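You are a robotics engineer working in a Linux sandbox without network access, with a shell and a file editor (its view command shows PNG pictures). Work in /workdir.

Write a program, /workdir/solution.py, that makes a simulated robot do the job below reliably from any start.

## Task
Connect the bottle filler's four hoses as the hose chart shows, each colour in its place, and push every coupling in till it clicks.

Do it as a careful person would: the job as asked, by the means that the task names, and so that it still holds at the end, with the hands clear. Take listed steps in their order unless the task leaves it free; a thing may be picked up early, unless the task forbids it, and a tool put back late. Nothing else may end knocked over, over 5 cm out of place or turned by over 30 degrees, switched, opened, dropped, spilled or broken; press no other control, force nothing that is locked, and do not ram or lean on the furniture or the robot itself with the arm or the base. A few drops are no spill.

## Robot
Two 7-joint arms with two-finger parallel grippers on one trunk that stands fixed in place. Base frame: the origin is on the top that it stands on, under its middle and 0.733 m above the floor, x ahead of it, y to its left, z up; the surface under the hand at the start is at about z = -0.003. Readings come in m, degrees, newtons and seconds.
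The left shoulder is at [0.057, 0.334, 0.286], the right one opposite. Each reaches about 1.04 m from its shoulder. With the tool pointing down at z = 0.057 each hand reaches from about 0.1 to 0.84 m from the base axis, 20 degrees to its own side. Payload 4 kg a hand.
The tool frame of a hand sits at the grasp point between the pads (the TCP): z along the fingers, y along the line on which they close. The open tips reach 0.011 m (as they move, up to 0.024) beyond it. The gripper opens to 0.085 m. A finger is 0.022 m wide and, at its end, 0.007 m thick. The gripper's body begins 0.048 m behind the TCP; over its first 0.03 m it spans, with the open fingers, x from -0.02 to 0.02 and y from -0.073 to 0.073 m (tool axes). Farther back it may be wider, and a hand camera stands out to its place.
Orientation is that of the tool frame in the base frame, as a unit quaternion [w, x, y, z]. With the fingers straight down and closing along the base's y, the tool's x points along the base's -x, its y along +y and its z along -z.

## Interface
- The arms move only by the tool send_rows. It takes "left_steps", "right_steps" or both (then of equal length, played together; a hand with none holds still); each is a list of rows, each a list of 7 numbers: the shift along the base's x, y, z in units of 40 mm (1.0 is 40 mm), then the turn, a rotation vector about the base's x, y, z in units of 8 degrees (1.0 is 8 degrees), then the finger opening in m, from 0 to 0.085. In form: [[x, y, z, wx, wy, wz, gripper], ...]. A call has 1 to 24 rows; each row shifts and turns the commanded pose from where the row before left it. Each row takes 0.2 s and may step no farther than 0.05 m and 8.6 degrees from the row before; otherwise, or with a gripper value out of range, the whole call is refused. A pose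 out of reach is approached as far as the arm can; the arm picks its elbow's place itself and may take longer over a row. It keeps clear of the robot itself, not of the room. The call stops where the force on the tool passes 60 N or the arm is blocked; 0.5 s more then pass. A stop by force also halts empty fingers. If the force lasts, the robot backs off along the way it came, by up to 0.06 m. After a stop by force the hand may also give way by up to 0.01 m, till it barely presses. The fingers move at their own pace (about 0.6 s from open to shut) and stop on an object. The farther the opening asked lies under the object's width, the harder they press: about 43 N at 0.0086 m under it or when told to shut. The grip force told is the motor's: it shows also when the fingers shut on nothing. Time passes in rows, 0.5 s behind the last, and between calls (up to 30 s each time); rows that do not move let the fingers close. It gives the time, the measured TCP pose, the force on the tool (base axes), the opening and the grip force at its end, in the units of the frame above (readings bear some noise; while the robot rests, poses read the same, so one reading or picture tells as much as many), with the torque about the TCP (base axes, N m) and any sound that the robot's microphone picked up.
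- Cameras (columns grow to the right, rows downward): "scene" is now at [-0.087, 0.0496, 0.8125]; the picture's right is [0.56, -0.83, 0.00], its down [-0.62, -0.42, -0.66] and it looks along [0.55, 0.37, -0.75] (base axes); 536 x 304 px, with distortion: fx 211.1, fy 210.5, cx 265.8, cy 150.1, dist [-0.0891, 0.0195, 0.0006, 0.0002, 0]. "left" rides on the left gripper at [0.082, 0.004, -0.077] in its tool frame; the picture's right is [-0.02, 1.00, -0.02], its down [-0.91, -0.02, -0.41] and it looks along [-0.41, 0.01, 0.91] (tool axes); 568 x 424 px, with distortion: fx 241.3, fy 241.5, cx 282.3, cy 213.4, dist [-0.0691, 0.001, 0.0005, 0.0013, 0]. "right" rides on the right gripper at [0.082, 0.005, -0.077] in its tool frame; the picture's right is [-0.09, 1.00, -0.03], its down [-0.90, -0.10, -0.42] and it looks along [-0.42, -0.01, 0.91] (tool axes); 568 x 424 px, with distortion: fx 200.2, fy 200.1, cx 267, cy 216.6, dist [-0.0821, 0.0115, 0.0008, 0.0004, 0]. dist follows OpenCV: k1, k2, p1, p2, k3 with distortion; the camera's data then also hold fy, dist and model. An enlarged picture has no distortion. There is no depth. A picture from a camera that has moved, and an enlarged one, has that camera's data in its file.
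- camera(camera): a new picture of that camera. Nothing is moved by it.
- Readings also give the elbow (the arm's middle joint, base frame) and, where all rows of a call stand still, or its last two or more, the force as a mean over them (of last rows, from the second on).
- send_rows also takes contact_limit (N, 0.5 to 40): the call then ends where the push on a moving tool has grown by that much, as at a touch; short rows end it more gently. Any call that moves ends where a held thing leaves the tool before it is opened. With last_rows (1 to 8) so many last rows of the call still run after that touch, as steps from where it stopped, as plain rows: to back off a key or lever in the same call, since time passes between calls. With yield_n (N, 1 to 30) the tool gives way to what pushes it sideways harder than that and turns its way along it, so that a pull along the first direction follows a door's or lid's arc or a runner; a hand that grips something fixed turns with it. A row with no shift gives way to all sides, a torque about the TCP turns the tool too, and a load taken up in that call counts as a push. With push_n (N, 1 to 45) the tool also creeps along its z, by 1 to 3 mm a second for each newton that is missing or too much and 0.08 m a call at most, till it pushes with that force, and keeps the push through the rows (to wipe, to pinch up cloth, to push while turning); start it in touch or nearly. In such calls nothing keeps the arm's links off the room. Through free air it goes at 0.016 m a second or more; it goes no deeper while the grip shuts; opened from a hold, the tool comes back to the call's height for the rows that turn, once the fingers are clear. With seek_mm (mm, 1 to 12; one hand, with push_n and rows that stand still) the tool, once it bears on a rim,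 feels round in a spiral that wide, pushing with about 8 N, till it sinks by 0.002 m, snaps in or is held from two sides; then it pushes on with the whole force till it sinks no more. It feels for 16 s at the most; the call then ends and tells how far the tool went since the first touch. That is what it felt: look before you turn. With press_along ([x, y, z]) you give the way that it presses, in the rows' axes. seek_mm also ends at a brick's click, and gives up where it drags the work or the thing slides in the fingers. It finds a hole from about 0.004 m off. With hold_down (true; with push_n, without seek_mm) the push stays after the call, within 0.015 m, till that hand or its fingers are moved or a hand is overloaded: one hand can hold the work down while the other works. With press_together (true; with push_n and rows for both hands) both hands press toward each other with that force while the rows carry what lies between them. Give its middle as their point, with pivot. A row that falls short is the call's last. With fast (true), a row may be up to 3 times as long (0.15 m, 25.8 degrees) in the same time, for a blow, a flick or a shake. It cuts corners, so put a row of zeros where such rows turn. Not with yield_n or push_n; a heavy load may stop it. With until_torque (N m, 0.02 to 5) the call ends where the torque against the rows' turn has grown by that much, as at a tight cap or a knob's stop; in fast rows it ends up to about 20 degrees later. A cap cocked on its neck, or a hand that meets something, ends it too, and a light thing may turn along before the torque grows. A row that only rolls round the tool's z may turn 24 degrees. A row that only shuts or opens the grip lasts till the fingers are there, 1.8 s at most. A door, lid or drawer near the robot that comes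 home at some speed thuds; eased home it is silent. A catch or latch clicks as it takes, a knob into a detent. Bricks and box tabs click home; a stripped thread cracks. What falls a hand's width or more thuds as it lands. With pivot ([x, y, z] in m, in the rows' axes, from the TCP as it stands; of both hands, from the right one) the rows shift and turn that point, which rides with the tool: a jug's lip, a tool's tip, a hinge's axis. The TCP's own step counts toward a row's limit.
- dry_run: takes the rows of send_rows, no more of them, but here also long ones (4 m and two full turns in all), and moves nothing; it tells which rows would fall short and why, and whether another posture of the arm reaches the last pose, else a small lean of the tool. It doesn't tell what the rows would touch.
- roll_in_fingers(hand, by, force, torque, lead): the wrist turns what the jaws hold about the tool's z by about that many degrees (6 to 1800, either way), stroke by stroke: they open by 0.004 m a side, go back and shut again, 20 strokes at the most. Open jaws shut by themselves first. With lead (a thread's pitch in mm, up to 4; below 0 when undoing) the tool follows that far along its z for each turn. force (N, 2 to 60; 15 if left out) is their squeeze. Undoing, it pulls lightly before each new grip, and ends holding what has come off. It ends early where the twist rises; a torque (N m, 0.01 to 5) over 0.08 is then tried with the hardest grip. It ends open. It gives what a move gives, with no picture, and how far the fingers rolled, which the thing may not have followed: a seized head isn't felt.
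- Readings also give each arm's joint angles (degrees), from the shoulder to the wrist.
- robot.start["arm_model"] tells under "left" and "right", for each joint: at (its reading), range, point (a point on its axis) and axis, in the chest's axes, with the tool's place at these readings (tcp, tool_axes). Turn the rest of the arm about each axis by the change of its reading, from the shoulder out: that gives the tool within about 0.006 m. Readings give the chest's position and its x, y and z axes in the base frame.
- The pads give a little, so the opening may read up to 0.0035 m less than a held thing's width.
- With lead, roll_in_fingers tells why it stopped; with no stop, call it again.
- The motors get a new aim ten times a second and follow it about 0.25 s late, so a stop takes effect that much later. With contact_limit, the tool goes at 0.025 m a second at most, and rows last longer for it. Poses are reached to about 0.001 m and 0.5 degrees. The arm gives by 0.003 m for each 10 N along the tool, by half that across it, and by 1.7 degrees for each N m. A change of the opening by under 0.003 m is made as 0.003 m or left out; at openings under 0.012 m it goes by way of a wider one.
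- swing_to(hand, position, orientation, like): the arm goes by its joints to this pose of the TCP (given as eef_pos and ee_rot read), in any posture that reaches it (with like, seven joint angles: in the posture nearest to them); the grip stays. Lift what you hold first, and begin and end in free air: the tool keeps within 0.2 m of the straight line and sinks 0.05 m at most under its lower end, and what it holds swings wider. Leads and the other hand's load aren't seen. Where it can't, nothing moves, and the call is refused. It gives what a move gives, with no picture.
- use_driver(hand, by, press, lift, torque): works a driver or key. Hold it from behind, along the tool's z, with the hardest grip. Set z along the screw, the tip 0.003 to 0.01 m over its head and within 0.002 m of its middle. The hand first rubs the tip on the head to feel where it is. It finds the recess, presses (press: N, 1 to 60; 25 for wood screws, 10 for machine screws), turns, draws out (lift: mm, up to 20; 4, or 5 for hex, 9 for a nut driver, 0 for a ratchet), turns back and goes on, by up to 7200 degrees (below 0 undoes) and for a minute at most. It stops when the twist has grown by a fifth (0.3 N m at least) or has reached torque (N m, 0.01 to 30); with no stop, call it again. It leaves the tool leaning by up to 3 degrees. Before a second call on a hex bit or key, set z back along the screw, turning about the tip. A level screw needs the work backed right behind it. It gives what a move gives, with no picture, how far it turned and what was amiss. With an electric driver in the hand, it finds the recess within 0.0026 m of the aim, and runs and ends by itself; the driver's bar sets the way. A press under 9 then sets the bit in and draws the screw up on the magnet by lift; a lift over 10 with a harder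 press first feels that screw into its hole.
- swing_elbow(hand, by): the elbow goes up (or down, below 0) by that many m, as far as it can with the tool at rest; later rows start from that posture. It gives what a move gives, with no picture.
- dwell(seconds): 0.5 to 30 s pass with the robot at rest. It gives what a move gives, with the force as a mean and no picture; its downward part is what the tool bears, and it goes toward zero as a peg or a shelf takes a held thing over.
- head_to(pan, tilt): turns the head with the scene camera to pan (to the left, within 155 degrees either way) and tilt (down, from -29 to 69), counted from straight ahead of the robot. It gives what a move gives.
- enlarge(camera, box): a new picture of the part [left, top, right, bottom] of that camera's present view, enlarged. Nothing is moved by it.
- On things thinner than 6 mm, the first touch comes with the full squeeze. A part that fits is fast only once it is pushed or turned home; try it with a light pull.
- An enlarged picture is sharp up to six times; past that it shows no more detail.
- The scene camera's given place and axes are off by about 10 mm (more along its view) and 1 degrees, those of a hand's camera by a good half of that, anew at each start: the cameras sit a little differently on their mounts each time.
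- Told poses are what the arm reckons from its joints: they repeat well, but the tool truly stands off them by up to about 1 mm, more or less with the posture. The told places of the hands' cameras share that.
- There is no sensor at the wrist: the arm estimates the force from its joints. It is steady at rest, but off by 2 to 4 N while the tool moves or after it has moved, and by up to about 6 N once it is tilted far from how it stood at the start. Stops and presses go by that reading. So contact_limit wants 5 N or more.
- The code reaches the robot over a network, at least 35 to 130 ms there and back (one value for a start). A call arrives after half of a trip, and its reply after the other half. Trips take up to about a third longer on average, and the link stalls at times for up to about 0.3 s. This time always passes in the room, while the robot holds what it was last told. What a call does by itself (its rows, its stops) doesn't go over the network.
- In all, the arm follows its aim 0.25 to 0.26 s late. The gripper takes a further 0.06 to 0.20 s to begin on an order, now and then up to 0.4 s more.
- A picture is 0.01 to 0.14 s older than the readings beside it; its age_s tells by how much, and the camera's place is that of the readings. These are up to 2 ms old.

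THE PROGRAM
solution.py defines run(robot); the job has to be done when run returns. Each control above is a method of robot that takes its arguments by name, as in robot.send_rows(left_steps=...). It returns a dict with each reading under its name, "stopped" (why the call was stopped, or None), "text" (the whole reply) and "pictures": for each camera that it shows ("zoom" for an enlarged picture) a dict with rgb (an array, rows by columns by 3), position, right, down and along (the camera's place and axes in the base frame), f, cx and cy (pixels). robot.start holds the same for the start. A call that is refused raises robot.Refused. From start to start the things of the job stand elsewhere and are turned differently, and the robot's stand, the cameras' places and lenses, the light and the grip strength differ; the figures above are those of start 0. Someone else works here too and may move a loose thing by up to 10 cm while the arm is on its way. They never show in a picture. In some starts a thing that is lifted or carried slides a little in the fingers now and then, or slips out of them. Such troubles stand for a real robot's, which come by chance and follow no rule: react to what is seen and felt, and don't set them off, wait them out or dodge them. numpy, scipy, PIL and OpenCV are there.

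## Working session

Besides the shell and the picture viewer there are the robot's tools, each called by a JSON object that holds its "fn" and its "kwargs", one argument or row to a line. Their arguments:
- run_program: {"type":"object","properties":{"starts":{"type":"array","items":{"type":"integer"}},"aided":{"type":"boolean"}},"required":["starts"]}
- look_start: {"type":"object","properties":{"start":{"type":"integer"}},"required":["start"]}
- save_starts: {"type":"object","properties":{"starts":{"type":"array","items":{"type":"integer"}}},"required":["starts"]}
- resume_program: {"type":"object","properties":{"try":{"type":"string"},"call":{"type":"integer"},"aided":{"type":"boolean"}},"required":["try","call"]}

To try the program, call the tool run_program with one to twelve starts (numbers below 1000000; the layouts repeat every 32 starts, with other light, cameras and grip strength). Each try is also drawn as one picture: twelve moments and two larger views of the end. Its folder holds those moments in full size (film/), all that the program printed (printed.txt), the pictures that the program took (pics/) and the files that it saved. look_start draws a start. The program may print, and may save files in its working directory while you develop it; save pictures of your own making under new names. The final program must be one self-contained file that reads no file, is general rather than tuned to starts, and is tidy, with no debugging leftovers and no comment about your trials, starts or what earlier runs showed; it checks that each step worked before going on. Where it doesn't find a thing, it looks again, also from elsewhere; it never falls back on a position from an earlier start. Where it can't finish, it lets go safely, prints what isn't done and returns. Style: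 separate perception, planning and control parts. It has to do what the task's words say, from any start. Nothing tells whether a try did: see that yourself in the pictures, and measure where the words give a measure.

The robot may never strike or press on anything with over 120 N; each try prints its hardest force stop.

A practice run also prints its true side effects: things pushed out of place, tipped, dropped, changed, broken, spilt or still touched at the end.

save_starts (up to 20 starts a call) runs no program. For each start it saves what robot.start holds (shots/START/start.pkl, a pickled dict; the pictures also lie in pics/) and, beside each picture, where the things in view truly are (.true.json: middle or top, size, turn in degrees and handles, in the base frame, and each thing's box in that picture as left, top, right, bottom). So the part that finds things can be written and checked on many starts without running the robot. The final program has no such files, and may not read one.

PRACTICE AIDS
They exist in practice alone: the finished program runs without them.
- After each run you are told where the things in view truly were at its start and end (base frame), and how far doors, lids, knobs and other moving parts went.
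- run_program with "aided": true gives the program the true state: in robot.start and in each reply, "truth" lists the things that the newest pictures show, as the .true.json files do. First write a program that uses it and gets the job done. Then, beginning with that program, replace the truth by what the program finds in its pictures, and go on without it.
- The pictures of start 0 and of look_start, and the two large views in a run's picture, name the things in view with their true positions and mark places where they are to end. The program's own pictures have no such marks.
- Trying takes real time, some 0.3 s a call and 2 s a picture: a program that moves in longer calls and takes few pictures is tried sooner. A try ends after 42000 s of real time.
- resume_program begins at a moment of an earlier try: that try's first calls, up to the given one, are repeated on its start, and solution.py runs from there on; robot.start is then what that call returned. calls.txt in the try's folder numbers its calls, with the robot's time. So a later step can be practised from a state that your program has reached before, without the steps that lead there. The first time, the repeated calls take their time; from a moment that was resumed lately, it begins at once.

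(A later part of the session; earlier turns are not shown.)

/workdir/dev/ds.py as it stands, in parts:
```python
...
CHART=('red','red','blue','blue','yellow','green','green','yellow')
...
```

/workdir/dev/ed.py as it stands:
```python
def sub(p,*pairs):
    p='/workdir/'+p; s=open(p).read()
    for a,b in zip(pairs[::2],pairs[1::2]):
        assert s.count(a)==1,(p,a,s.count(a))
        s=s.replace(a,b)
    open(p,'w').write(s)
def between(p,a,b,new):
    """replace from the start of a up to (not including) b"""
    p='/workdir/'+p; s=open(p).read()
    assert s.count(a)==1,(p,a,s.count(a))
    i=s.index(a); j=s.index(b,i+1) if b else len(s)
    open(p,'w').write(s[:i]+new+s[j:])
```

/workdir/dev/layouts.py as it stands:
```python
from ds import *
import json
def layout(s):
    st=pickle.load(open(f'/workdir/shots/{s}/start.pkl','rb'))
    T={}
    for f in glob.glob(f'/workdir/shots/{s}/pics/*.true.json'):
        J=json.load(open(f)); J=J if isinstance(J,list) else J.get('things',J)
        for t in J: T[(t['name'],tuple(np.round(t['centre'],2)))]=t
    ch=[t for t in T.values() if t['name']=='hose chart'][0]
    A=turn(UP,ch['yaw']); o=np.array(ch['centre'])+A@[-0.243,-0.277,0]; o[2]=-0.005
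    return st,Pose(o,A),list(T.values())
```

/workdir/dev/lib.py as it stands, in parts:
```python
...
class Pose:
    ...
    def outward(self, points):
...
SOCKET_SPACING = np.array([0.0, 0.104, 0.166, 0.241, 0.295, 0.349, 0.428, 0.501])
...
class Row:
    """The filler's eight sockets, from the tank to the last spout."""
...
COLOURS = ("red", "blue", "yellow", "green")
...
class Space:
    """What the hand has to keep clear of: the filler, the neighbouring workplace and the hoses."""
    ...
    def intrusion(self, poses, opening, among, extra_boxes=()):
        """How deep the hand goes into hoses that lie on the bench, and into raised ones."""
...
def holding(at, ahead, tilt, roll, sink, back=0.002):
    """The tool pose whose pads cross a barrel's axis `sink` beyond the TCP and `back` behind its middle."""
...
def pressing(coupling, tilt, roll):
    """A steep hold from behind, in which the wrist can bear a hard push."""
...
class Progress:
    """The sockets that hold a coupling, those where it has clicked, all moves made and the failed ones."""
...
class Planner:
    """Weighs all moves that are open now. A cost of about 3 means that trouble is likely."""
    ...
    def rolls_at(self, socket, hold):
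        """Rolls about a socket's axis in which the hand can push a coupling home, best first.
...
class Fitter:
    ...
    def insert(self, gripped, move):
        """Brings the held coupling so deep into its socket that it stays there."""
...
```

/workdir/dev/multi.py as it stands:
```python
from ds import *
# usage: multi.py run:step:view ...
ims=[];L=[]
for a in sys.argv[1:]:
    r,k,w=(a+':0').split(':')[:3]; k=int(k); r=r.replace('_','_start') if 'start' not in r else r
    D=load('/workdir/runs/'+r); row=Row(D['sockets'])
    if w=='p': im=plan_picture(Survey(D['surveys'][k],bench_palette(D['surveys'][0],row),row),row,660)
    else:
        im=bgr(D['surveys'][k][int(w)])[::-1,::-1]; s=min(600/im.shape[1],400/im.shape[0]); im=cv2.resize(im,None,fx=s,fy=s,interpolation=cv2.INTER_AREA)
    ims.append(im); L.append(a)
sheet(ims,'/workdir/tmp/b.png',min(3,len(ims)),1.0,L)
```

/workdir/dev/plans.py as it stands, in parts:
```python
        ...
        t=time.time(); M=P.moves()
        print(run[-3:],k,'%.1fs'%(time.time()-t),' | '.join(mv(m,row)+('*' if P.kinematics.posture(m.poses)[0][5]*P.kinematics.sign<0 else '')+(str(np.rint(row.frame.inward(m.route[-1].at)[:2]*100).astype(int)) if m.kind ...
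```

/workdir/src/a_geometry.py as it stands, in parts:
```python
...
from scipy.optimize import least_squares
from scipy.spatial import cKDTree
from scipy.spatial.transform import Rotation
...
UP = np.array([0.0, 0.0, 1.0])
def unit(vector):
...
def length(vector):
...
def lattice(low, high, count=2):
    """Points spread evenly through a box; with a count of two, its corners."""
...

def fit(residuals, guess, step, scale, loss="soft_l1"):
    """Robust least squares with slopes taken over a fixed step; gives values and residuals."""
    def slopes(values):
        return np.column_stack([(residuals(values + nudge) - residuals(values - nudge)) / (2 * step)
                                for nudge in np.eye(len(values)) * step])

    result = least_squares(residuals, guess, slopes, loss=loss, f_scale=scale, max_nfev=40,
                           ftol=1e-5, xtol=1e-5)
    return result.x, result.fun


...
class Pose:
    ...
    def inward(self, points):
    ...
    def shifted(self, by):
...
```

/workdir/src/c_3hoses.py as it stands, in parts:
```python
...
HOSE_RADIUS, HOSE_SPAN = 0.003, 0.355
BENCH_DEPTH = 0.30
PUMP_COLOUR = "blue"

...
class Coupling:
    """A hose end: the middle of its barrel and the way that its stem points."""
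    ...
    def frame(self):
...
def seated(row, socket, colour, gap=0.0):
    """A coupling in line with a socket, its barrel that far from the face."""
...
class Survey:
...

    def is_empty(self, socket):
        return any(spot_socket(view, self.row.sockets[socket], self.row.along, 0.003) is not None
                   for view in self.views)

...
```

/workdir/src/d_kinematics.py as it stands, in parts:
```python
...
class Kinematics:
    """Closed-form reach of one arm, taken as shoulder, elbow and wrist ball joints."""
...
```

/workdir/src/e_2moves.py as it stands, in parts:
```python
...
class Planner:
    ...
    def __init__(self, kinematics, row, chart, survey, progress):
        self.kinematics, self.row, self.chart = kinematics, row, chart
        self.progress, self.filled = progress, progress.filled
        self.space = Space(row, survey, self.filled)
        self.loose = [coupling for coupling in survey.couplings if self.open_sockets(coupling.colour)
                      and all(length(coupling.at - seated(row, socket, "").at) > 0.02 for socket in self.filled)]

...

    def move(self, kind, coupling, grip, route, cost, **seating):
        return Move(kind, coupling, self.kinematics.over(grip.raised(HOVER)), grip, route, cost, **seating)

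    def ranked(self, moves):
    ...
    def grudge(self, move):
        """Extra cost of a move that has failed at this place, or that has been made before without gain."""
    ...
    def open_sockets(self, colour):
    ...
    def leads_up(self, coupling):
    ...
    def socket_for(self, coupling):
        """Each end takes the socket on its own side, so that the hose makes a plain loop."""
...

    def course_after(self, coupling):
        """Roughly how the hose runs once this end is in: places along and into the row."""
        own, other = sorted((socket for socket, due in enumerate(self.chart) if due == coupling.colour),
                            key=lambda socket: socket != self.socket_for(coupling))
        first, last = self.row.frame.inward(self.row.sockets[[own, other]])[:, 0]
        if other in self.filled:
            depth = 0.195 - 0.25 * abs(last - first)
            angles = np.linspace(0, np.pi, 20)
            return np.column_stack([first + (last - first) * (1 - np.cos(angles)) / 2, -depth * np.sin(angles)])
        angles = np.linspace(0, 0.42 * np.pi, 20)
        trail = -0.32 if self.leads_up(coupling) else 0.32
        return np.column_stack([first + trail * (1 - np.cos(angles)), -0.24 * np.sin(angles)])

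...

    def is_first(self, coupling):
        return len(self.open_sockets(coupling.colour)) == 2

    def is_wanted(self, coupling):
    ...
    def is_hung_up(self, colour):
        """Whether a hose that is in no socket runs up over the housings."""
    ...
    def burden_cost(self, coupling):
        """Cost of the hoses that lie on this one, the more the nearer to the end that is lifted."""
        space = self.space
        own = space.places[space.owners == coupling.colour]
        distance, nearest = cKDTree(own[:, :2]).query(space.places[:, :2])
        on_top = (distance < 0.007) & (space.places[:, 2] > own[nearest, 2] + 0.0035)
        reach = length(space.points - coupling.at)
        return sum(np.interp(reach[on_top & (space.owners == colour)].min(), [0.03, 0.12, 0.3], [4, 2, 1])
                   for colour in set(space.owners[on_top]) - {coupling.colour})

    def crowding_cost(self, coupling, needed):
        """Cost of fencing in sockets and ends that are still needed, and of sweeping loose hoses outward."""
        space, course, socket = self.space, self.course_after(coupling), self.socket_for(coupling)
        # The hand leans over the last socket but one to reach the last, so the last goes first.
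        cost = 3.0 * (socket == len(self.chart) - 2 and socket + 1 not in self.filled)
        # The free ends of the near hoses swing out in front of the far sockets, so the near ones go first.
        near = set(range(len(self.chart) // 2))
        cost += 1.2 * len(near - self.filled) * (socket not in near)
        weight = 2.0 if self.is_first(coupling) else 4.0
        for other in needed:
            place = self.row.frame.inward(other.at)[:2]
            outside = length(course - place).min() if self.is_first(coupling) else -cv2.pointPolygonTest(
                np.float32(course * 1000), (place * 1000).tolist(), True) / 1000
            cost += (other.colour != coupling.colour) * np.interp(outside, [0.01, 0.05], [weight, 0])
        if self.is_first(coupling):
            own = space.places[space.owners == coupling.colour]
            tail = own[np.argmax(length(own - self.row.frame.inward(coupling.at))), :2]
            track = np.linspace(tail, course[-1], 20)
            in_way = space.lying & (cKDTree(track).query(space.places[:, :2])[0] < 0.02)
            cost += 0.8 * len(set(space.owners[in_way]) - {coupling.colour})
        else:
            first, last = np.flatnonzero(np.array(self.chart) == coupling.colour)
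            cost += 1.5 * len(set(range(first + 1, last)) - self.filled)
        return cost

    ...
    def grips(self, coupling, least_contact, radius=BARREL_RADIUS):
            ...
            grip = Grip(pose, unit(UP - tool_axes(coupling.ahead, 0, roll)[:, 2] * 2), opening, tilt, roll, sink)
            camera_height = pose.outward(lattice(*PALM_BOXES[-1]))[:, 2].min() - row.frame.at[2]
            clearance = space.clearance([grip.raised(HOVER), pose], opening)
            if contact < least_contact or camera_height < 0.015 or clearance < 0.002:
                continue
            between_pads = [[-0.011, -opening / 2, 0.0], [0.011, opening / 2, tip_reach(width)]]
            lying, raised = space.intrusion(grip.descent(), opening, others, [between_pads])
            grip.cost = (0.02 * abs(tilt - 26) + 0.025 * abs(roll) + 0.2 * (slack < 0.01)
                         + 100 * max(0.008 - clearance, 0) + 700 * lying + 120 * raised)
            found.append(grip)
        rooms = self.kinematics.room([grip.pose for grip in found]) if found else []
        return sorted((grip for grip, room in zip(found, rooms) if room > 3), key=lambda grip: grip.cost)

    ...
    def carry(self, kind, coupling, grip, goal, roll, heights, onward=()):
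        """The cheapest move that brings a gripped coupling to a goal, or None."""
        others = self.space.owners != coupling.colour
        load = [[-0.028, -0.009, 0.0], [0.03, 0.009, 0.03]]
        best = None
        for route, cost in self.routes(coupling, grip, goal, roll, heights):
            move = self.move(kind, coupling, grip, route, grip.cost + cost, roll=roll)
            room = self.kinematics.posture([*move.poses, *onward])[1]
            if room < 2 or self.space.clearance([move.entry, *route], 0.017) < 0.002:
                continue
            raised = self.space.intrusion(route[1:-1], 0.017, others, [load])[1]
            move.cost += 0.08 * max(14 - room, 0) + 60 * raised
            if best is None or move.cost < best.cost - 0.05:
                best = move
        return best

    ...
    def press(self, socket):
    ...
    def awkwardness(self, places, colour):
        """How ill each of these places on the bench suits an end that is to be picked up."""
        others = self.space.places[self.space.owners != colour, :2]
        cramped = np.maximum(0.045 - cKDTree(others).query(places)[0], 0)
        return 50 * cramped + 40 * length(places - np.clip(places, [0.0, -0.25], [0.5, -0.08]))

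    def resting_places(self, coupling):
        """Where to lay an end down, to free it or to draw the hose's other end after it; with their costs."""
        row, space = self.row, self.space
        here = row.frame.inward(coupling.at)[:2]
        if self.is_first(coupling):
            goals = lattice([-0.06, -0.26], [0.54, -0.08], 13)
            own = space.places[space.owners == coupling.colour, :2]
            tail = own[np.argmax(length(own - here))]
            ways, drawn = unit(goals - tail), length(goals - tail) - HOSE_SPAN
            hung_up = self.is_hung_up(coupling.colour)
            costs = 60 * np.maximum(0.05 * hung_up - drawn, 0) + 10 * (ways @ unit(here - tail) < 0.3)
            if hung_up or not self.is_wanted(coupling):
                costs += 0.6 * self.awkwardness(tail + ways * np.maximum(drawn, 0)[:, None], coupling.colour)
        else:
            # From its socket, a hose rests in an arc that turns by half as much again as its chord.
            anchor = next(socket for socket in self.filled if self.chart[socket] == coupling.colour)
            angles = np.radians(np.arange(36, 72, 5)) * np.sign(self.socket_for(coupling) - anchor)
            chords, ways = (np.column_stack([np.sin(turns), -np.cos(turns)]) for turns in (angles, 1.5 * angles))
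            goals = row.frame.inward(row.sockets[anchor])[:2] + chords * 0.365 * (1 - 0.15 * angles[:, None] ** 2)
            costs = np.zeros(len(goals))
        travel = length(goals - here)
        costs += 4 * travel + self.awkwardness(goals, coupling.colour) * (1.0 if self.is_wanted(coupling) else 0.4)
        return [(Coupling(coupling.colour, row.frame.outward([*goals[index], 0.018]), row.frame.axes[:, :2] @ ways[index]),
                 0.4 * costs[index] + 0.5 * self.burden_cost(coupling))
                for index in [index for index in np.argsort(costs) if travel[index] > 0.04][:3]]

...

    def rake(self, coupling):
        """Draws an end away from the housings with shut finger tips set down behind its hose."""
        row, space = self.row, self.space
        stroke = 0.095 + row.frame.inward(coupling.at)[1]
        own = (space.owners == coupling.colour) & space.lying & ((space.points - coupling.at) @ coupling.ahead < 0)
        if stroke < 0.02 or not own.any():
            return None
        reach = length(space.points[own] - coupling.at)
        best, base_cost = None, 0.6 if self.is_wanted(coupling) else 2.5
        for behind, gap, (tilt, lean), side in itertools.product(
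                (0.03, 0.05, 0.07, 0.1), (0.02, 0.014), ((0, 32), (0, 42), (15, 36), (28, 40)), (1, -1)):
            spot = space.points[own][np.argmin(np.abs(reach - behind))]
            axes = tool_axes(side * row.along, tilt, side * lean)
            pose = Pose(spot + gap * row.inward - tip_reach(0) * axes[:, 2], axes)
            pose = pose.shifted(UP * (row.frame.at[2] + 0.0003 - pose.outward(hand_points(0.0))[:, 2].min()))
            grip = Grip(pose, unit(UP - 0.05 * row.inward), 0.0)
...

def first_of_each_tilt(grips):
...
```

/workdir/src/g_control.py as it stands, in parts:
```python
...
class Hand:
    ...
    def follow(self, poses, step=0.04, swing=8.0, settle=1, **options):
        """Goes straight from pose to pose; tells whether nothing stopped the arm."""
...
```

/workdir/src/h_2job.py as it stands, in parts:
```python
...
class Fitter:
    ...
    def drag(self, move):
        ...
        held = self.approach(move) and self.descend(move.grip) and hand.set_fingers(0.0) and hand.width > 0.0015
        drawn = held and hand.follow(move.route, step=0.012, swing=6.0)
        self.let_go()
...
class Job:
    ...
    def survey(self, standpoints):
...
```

View /workdir/tmp/b.png

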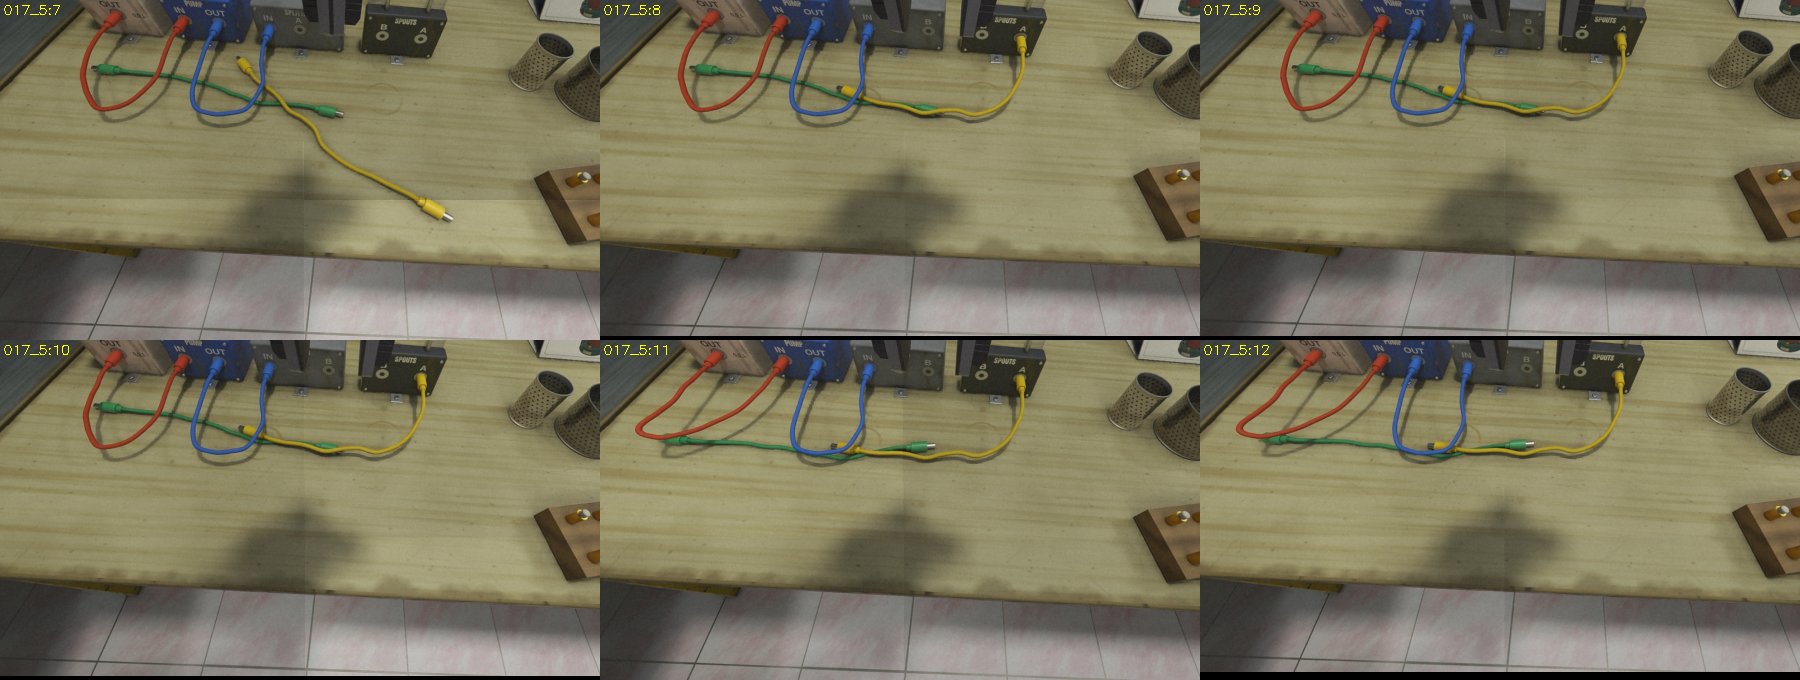

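```bash
cd /workdir/dev && grep -h HIST ../runs/017*/log.txt | cut -c1-120; cat > ../tmp/t.py <<'EOF'
import sys; sys.path.insert(0,'/workdir/dev')
from layouts import *
class S0:
    points={c:[] for c in COLOURS}; radii=points; couplings=[]
for s in range(32):
    st,F,T=layout(s)
    k=0.945; cu=np.array([0,.135,.135,.295,.295,.295,.465,.465]); u=cu+(SOCKET_SPACING-cu)*k
    row=Row(F.outward(np.column_stack([u,0*u,0*u+.054*k])))
    out=[]
    for filled in (set(),{6}):
        P=Planner(Kinematics('left' if s==29 else 'right',st),row,CHART,S0,Progress(filled,set(),[],[]))
        for tilt in (17,25,32):
            r=P.rolls_at(7,lambda c,roll:holding(c.at,c.ahead,tilt,roll,0.019))
            out.append(f"{r[0][0]:.1f}@{r[0][1]}" if r else '-')
        r=P.rolls_at(7,lambda c,roll:pressing(c,48,roll)); out.append(f"P{r[0][0]:.1f}@{r[0][1]} |" if r else '- |')
    print(s,' '.join(out))
EOF
python3 ../tmp/t.py; python3 multi.py 017_0:19 017_2:19 017_3:19
```

```text
HIST plb2 plr0 plr1 plb3 prb3 ray ray shg shy! plg6 prg6 plg5 prg5 shy! shy ply7 pry7 ply4 pry4
HIST shy rag plb2 prb2 plb3 plr0 plr1 ply7 pry7 shy shy shy shy shy shy shy shy shy shy shy
HIST rag plb2 plb3 plr0 plr1 ply7 pry7 plg6 prg6 plg5 prg5 ply4 pry4 prr1! prr1! prr1! prr1! prr1! prr1! prr1!
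HIST rag shy plb2 plr0 plb3 prb3 ply7 pry7! plr1 pry7! pry7! plg6 plg5 prg5 ply4 pry4 pry7! pry7! pry7! pry7
HIST ray plb2 prb2 plr0 prr0 plr1 plb3 ply7 pry7 plg6 prg6 plg5 prg5 ply4 pry4! pry4! pry4! pry4! pry4! pry4!
HIST plb2 plb3 plr0 plr1 prr1 shy rag ply7 pry7 shg! shg shy! shg! ply4! plg6! shg plg6 prg6 ply4 pry4
HIST plr0 plr1 plg6 plg5 shy ply7 ply4 plb2 plb3! plb3! shb! shb! plb3! plb3! plb3! shb! plb3! shb!
HIST shb ray shy shb shb shb shb shb shb shb shb shb shb shb shb shb shb shb shb shb
0 0.8@-24 0.3@-24 0.2@-18 P0.2@-18 | 0.8@-24 0.3@-24 0.2@-18 P0.2@-18 |
1 0.9@-36 0.4@-36 0.4@-30 P0.4@-30 | 1.8@-36 0.6@-30 0.4@-30 P0.4@-30 |
2 0.5@-6 0.1@-6 0.0@0 P0.0@0 | 0.5@-6 0.1@-6 0.0@0 P0.0@0 |
3 0.7@-24 0.3@-24 0.3@-24 P0.3@-24 | 0.7@-24 0.3@-24 0.3@-24 P0.3@-24 |
4 0.7@-24 0.2@-18 0.2@-18 P0.2@-18 | 0.7@-24 0.2@-18 0.2@-18 P0.2@-18 |
5 0.7@-24 0.2@-18 0.2@-18 P0.2@-18 | 0.7@-24 0.2@-18 0.2@-18 P0.2@-18 |
6 0.7@-24 0.2@-18 0.1@-12 P0.1@-6 | 0.7@-24 0.2@-18 0.1@-12 P0.1@-6 |
7 0.8@-30 0.4@-30 0.3@-24 P0.4@-24 | 0.8@-30 0.4@-30 0.3@-24 P0.4@-24 |
8 0.7@-24 0.2@-18 0.2@-18 P0.2@-18 | 0.7@-24 0.2@-18 0.2@-18 P0.2@-18 |
9 0.5@-6 0.0@0 0.0@0 P0.0@0 | 0.5@-6 0.0@0 0.0@0 P0.0@0 |
10 0.8@-30 0.4@-30 0.4@-30 P0.3@-24 | 0.8@-30 0.4@-30 0.4@-30 P0.3@-24 |
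11 0.7@-24 0.3@-18 0.2@-18 P0.2@-18 | 0.7@-24 0.3@-18 0.2@-18 P0.2@-18 |
12 0.6@-18 0.2@-12 0.1@-12 P0.1@-6 | 0.6@-18 0.2@-12 0.1@-12 P0.1@-6 |
13 0.6@-18 0.2@-18 0.1@-12 P0.1@-6 | 0.6@-18 0.2@-18 0.1@-12 P0.1@-6 |
14 0.8@-30 0.3@-24 0.3@-24 P0.3@-24 | 0.8@-30 0.3@-24 0.3@-24 P0.3@-24 |
15 0.6@-12 0.1@-6 0.1@-6 P0.0@0 | 0.6@-12 0.1@-6 0.1@-6 P0.0@0 |
16 0.6@-12 0.1@-12 0.1@-12 P0.1@-6 | 0.6@-12 0.1@-12 0.1@-12 P0.1@-6 |
17 0.7@-24 0.3@-24 0.2@-18 P0.1@-12 | 0.7@-24 0.3@-24 0.2@-18 P0.1@-12 |
18 0.6@-18 0.2@-12 0.1@-12 P0.1@-12 | 0.6@-18 0.2@-12 0.1@-12 P0.1@-12 |
19 0.7@-24 0.2@-18 0.2@-18 P0.1@-12 | 0.7@-24 0.2@-18 0.2@-18 P0.1@-12 |
20 0.6@-12 0.1@-6 0.1@-6 P0.0@0 | 0.6@-12 0.1@-6 0.1@-6 P0.0@0 |
21 0.6@-18 0.1@-12 0.1@-12 P0.1@-6 | 0.6@-18 0.1@-12 0.1@-12 P0.1@-6 |
22 0.7@-24 0.2@-18 0.2@-18 P0.2@-18 | 0.7@-24 0.2@-18 0.2@-18 P0.2@-18 |
23 0.8@-30 0.3@-24 0.3@-24 P0.3@-24 | 0.8@-30 0.3@-24 0.3@-24 P0.3@-24 |
24 0.7@-24 0.3@-24 0.3@-24 P0.3@-24 | 0.7@-24 0.3@-24 0.3@-24 P0.3@-24 |
25 0.7@-24 0.3@-24 0.2@-18 P0.2@-18 | 0.7@-24 0.3@-24 0.2@-18 P0.2@-18 |
26 0.6@-18 0.2@-12 0.1@-12 P0.1@-6 | 0.6@-18 0.2@-12 0.1@-12 P0.1@-6 |
27 0.7@-24 0.2@-18 0.2@-18 P0.2@-18 | 0.7@-24 0.2@-18 0.2@-18 P0.2@-18 |
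28 0.7@-18 0.2@-18 0.2@-18 P0.1@-12 | 0.7@-18 0.2@-18 0.2@-18 P0.1@-12 |
29 0.5@-6 0.1@-6 0.1@-12 P0.2@-18 | 0.5@-6 0.1@-6 0.1@-12 P0.2@-18 |
30 0.7@-24 0.3@-24 0.3@-24 P0.3@-24 | 0.7@-24 0.3@-24 0.3@-24 P0.3@-24 |
31 0.7@-24 0.2@-18 0.2@-18 P0.2@-18 | 0.7@-24 0.2@-18 0.2@-18 P0.2@-18 |
```

View /workdir/tmp/b.png

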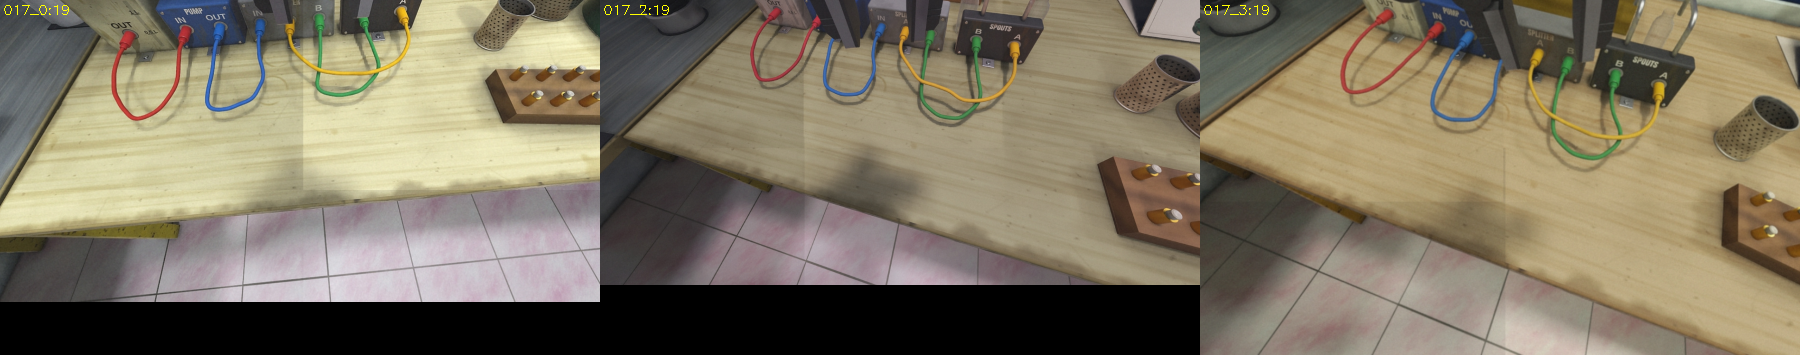

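```bash
cd /workdir && cat > tmp/e.py <<'EOF'
import sys; sys.path.insert(0,'/workdir/dev')
from ed import *
M='src/e_2moves.py'; J='src/h_2job.py'
sub('src/a_geometry.py','from scipy.spatial import cKDTree','from scipy.sparse.csgraph import dijkstra, minimum_spanning_tree\nfrom scipy.spatial import cKDTree')
sub('src/c_3hoses.py','''    def is_empty(self, socket):''','''    def spine(self, colour, start):
        """Points every SPINE_STEP along a hose from its end at `start`, as far as it is seen."""
        points = np.vstack([start, self.points[colour]])
        tree = minimum_spanning_tree(length(points[:, None] - points) + 1e-6)
        tree.data[tree.data > 0.13] = 0
        tree.eliminate_zeros()
        ways, parents = dijkstra(tree, directed=False, indices=0, return_predecessors=True)
        chain = [np.argmax(np.where(np.isfinite(ways), ways, -1))]
        while chain[-1]:
            chain.append(parents[chain[-1]])
        rough = evenly(points[chain[::-1]], 0.003)
        return evenly(ndimage.gaussian_filter1d(rough, 2.5, axis=0, mode="nearest"), SPINE_STEP)

    def is_empty(self, socket):''','BENCH_DEPTH = 0.30\n','SPINE_STEP = 0.01\nBENCH_DEPTH = 0.30\n')
sub('src/a_geometry.py','def fit(residuals','''def evenly(line, step):
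    """Points at equal steps along a line of points."""
    way = np.concatenate([[0], np.cumsum(length(np.diff(line, axis=0)))])
    return np.column_stack([np.interp(np.arange(0, way[-1] + 1e-9, step), way, column) for column in line.T])


def fit(residuals''')
between(M,'        self.space = Space(row, survey, self.filled)','    def move(self','''        self.survey, self.space = survey, Space(row, survey, self.filled)
        plugged = [seated(row, socket, chart[socket]) for socket in self.filled]
        self.loose = [coupling for coupling in survey.couplings if self.open_sockets(coupling.colour)
                      and all(length(coupling.at - other.at) > 0.02 for other in plugged)]
        known = Counter(coupling.colour for coupling in self.loose + plugged)
        self.hidden = [end for coupling in self.loose + plugged if known[coupling.colour] == 1
                       for end in self.other_end(coupling)]

    def other_end(self, coupling):
        """Roughly where a hose's other end lies, going by the hose alone; nothing if too little is seen."""
        spine = self.survey.spine(coupling.colour, coupling.at)[:round(HOSE_SPAN / SPINE_STEP)]
        if len(spine) > 12:
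            ahead = unit((spine[-1] - spine[-5]) * [1, 1, 0])
            yield Coupling(coupling.colour, spine[-1] + ahead * (HOSE_SPAN - SPINE_STEP * len(spine)), ahead)

    def moves(self):
        options = {colour: self.options(colour) for colour in COLOURS}
        needed = [coupling for coupling in self.loose + self.hidden
                  if all(move.coupling is coupling for move in options[coupling.colour][:1])]
        moves = [replace(move, cost=move.cost + (move.kind == "plug") * self.crowding_cost(move.coupling, needed))
                 for move in itertools.chain(*options.values())]
        presses = filter(None, (self.press(socket) for socket in self.filled - self.progress.clicked))
        return self.ranked([*presses, *moves])

    def options(self, colour):
        """What can be done with one hose: plug an end in or, where that is hard, make it easier."""
        seen, hidden = ([end for end in ends if end.colour == colour] for ends in (self.loose, self.hidden))
        moves = list(filter(None, map(self.plug, seen)))
        wanted = [move for move in moves if self.is_wanted(move.coupling)]
        if not any(move.grip.cost + self.grudge(move) < 2.5 for move in wanted):
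            helps = [*map(self.shift, seen), *map(self.rake, seen + hidden), *map(self.drag, seen + hidden)]
            # A first end that is merely hemmed in by other hoses may come free as those are plugged in.
            moves += [replace(move, cost=move.cost + 1.5 * (bool(wanted) and self.is_first(move.coupling)))
                      for move in filter(None, helps)]
        return self.ranked(moves)

''')
between(M,'    def course_after(','    def is_first(','''    def trail(self, socket, bend):
        """How a hose with one free end runs from its socket: places along and into the row, every SPINE_STEP."""
        shares = np.arange(0, HOSE_SPAN, SPINE_STEP) / HOSE_SPAN
        angles = np.radians(bend) * (1 - (1 - shares) ** 2)
        steps = SPINE_STEP * np.column_stack([np.sin(angles), -np.cos(angles)])
        return self.row.frame.inward(self.row.sockets[socket])[:2] + np.cumsum(steps, axis=0)

    def tail(self, coupling):
        """The place of a hose's part that is farthest from this end."""
        own = self.space.places[self.space.owners == coupling.colour]
        return own[np.argmax(length(own - self.row.frame.inward(coupling.at))), :2]

    def course_after(self, coupling):
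        """Roughly how the hose runs once this end is in: places along and into the row."""
        own, other = sorted((socket for socket, due in enumerate(self.chart) if due == coupling.colour),
                            key=lambda socket: socket != self.socket_for(coupling))
        first, last = self.row.frame.inward(self.row.sockets[[own, other]])[:, 0]
        if other in self.filled:
            depth = 0.195 - 0.25 * abs(last - first)
            angles = np.linspace(0, np.pi, 20)
            return np.column_stack([first + (last - first) * (1 - np.cos(angles)) / 2, -depth * np.sin(angles)])
        along, into = self.tail(coupling)
        side = np.sign(last - first)
        bearing = np.degrees(np.arctan2(side * (along - first), -into))
        return self.trail(own, side * np.clip(1.5 * bearing - 20, 50, 105))

    def stray_cost(self, coupling):
        """Cost of the other end's coming to rest far out toward either end of the bench."""
        rest = self.trail(self.socket_for(coupling), -70 if self.leads_up(coupling) else 70)[-1, 0]
        return 45 * max(abs(rest - 0.26) - 0.2, 0) * self.is_first(coupling)

''')
sub(M,'''        # The hand leans over the last socket but one to reach the last, so the last goes first.
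        cost = 3.0 * (socket == len(self.chart) - 2 and socket + 1 not in self.filled)
''','','        cost += 1.2 * len(near','        cost = 1.2 * len(near',
'''            own = space.places[space.owners == coupling.colour]
            tail = own[np.argmax(length(own - self.row.frame.inward(coupling.at))), :2]
            track = np.linspace(tail, course[-1], 20)
''','''            track = np.linspace(self.tail(coupling), course[-1], 20)
''','+ 700 * lying + 120 * raised)\n            found','+ 700 * lying + 250 * raised)\n            found',
'''            raised = self.space.intrusion(route[1:-1], 0.017, others, [load])[1]
            move.cost += 0.08 * max(14 - room, 0) + 60 * raised
''','''            way_out = [] if onward else [route[-1].shifted(UP * rise) for rise in (0.0, 0.025, 0.05)]
            raised = self.space.intrusion(route[1:-1] + way_out, 0.017, others, [load])[1]
            move.cost += 0.08 * max(14 - room, 0) + (80 if onward else 200) * raised
''')
between(M,'    def resting_places(','    def rake(self','''    def resting_places(self, coupling, behind=0.0, height=0.018):
        """Where to lay an end, to free it or to draw the hose's other end after it, best first.

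        Gives, with its cost, each goal for the part of the hose that lies `behind` that end.
        """
        row, here = self.row, self.row.frame.inward(coupling.at)[:2]
        if self.is_first(coupling):
            tail, ends = self.tail(coupling), lattice([-0.06, -0.26], [0.54, -0.08], 13)
            ways, drawn = unit(ends - tail), length(ends - tail) - HOSE_SPAN
            goals, hung_up = ends - behind * ways, self.is_hung_up(coupling.colour)
            costs = 60 * np.maximum(0.05 * hung_up - drawn, 0) + 10 * (ways @ unit(here - tail) < 0.3)
            if hung_up or not self.is_wanted(coupling):
                costs += 0.6 * self.awkwardness(tail + ways * np.maximum(drawn, 0)[:, None], coupling.colour)
        else:
            anchor = next(socket for socket in self.filled if self.chart[socket] == coupling.colour)
            side = np.sign(self.socket_for(coupling) - anchor)
            trails = np.array([self.trail(anchor, side * bend) for bend in range(54, 105, 7)])
            index = round((HOSE_SPAN - behind) / SPINE_STEP) - 3
            ends, goals, ways = trails[:, -1], trails[:, index], unit(trails[:, index + 1] - trails[:, index])
            costs = np.zeros(len(ends))
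        travel = length(ends - here)
        costs += 4 * travel + self.awkwardness(ends, coupling.colour) * (1.0 if self.is_wanted(coupling) else 0.4)
        return [(Coupling(coupling.colour, row.frame.outward([*goals[index], height]), row.frame.axes[:, :2] @ ways[index]),
                 0.4 * costs[index] + 0.5 * self.burden_cost(coupling))
                for index in [index for index in np.argsort(costs) if travel[index] > 0.04][:3]]

    def shift(self, coupling):
        """Lays an end down elsewhere."""
        grips = first_of_each_tilt(self.grips(coupling, 0.006))
        for (goal, cost), grip in itertools.product(self.resting_places(coupling), grips):
            move = self.carry("shift", coupling, grip, goal, grip.roll, (0.028, 0.06))
            if move:
                return replace(move, cost=move.cost + cost + 1.2)
        return None

    def drag(self, coupling):
        """Draws an end elsewhere by a piece of its hose that lies in the open."""
        spine, moves = self.survey.spine(coupling.colour, coupling.at), []
        for index in range(6, min(len(spine) - 2, 22), 3):
            handle = Coupling(coupling.colour, spine[index], unit(spine[index - 1] - spine[index + 1]))
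            behind, height = index * SPINE_STEP, max(self.row.frame.inward(handle.at)[2], 0.012)
            if length(self.survey.points[coupling.colour] - handle.at).min() > 0.004:
                continue
            grips = first_of_each_tilt(self.grips(handle, 0.008, HOSE_RADIUS))
            for (goal, cost), grip in itertools.product(self.resting_places(coupling, behind, height), grips):
                move = self.carry("drag", handle, grip, goal, grip.roll, (0.015, 0.04))
                if move:
                    moves.append(replace(move, coupling=coupling, cost=move.cost + cost + 1.5 + 8 * behind))
                    break
        return min(moves, key=lambda move: move.cost, default=None)

''')
sub(M,'''        return 50 * cramped + 40''','''        raised = self.space.places[(self.space.owners != colour) & ~self.space.lying, :2]
        cramped += np.maximum(0.08 - cKDTree(raised).query(places)[0], 0)
        return 50 * cramped + 40''')
sub(J,'hand.follow(move.route, step=0.012, swing=6.0)','hand.follow(move.route, step=0.012, swing=6.0, contact_limit=18)')
EOF
python3 tmp/e.py && ./build.sh dev/hooks.py && cd dev && sed -i "s/if m.kind=='shift' else ''/if m.kind in('shift','drag') else ''/; s/(str(np.rint(row.frame.inward(m.route\[-1\].at)\[:2\]\*100).astype(int))/(str(np.rint(row.frame.inward([m.grip.pose.at,m.route[-1].at])[:,:2]*100).astype(int).ravel())/; s/M\[:5\]/M[:4]/" plans.py && python3 plans.py 017_start5 7 9 11 | cut -c1-330;  python3 plans.py '017_start6' 0 8 9| cut -c1-330; python3 plans.py '017_start7' 0 3| cut -c1-330
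```

```text
1852 solution.py
rt5 7 1.1s plug yellow(50,-25)>7 c5.6 g0.0 t25 r0/-18 | plug green(35,-13)>6 c8.6 g0.2 t25 r-7/-6 | plug yellow(21,-5)>4 c12.1 g2.3 t17 r-14/0
rt5 9 5.7s drag yellow(24,-11)>-1 c4.5 g0.4 t8 r0/0[ 30 -12  35 -20] | shift yellow(24,-11)>-1 c7.7 g3.7 t25 r14/14[ 25 -10  29 -22] | shift green(1,-8)>-1 c9.1 g2.1 t32 r0/0[  2  -8   0 -26] | drag green(1,-8)>-1 c9.2 g0.9 t8 r-7/-7[  7  -8   5 -24]
rt5 11 6.8s drag yellow(24,-13)>-1 c6.6 g2.5 t8 r-21/-21*[ 30 -14  35 -21] | drag green(-1,-14)>-1 c8.1 g0.2 t17 r0/0[ 12 -14  11 -19] | shift yellow(24,-13)>-1 c8.1 g4.3 t25 r14/14[ 25 -13  29 -22] | drag green(34,-12)>-1 c9.6 g0.2 t17 r0/0[ 13 -14  12 -11]
rt6 0 2.2s plug red(-0,-24)>0 c1.5 g0.0 t25 r0/0 | plug blue(-2,-17)>2 c3.1 g0.0 t25 r0/0 | plug green(41,-8)>6 c7.2 g0.0 t25 r0/0 | plug blue(33,-7)>3 c10.8 g3.8 t25 r7/0
rt6 8 0.7s plug blue(42,-9)>3 c6.0 g1.9 t32 r-7/0
rt6 9 0.8s plug blue(43,-11)>3 c6.1 g1.9 t32 r0/0
rt7 0 7.8s rake yellow(52,-3)>-1 c1.5 g0.0 t0.0 r0.0/0.0 | shift blue(36,-21)>-1 c2.0 g0.0 t25 r0/0[ 35 -21  48 -14] | shift yellow(17,-5)>-1 c2.4 g0.9 t8 r-21/-21[ 18  -6  10 -21] | drag blue(36,-21)>-1 c2.7 g0.0 t25 r0/0[ 28 -23  42 -15]
rt7 3 6.8s drag blue(49,-14)>-1 c3.6 g0.0 t25 r0/0[ 42 -16  47 -10] | plug red(9,-21)>0 c3.7 g0.0 t25 r0/0 | shift blue(49,-14)>-1 c3.8 g0.1 t32 r0/0[ 48 -14  53  -8] | drag blue(15,-20)>-1 c5.6 g0.4 t8 r0/0[ 28 -18  16 -22]
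```

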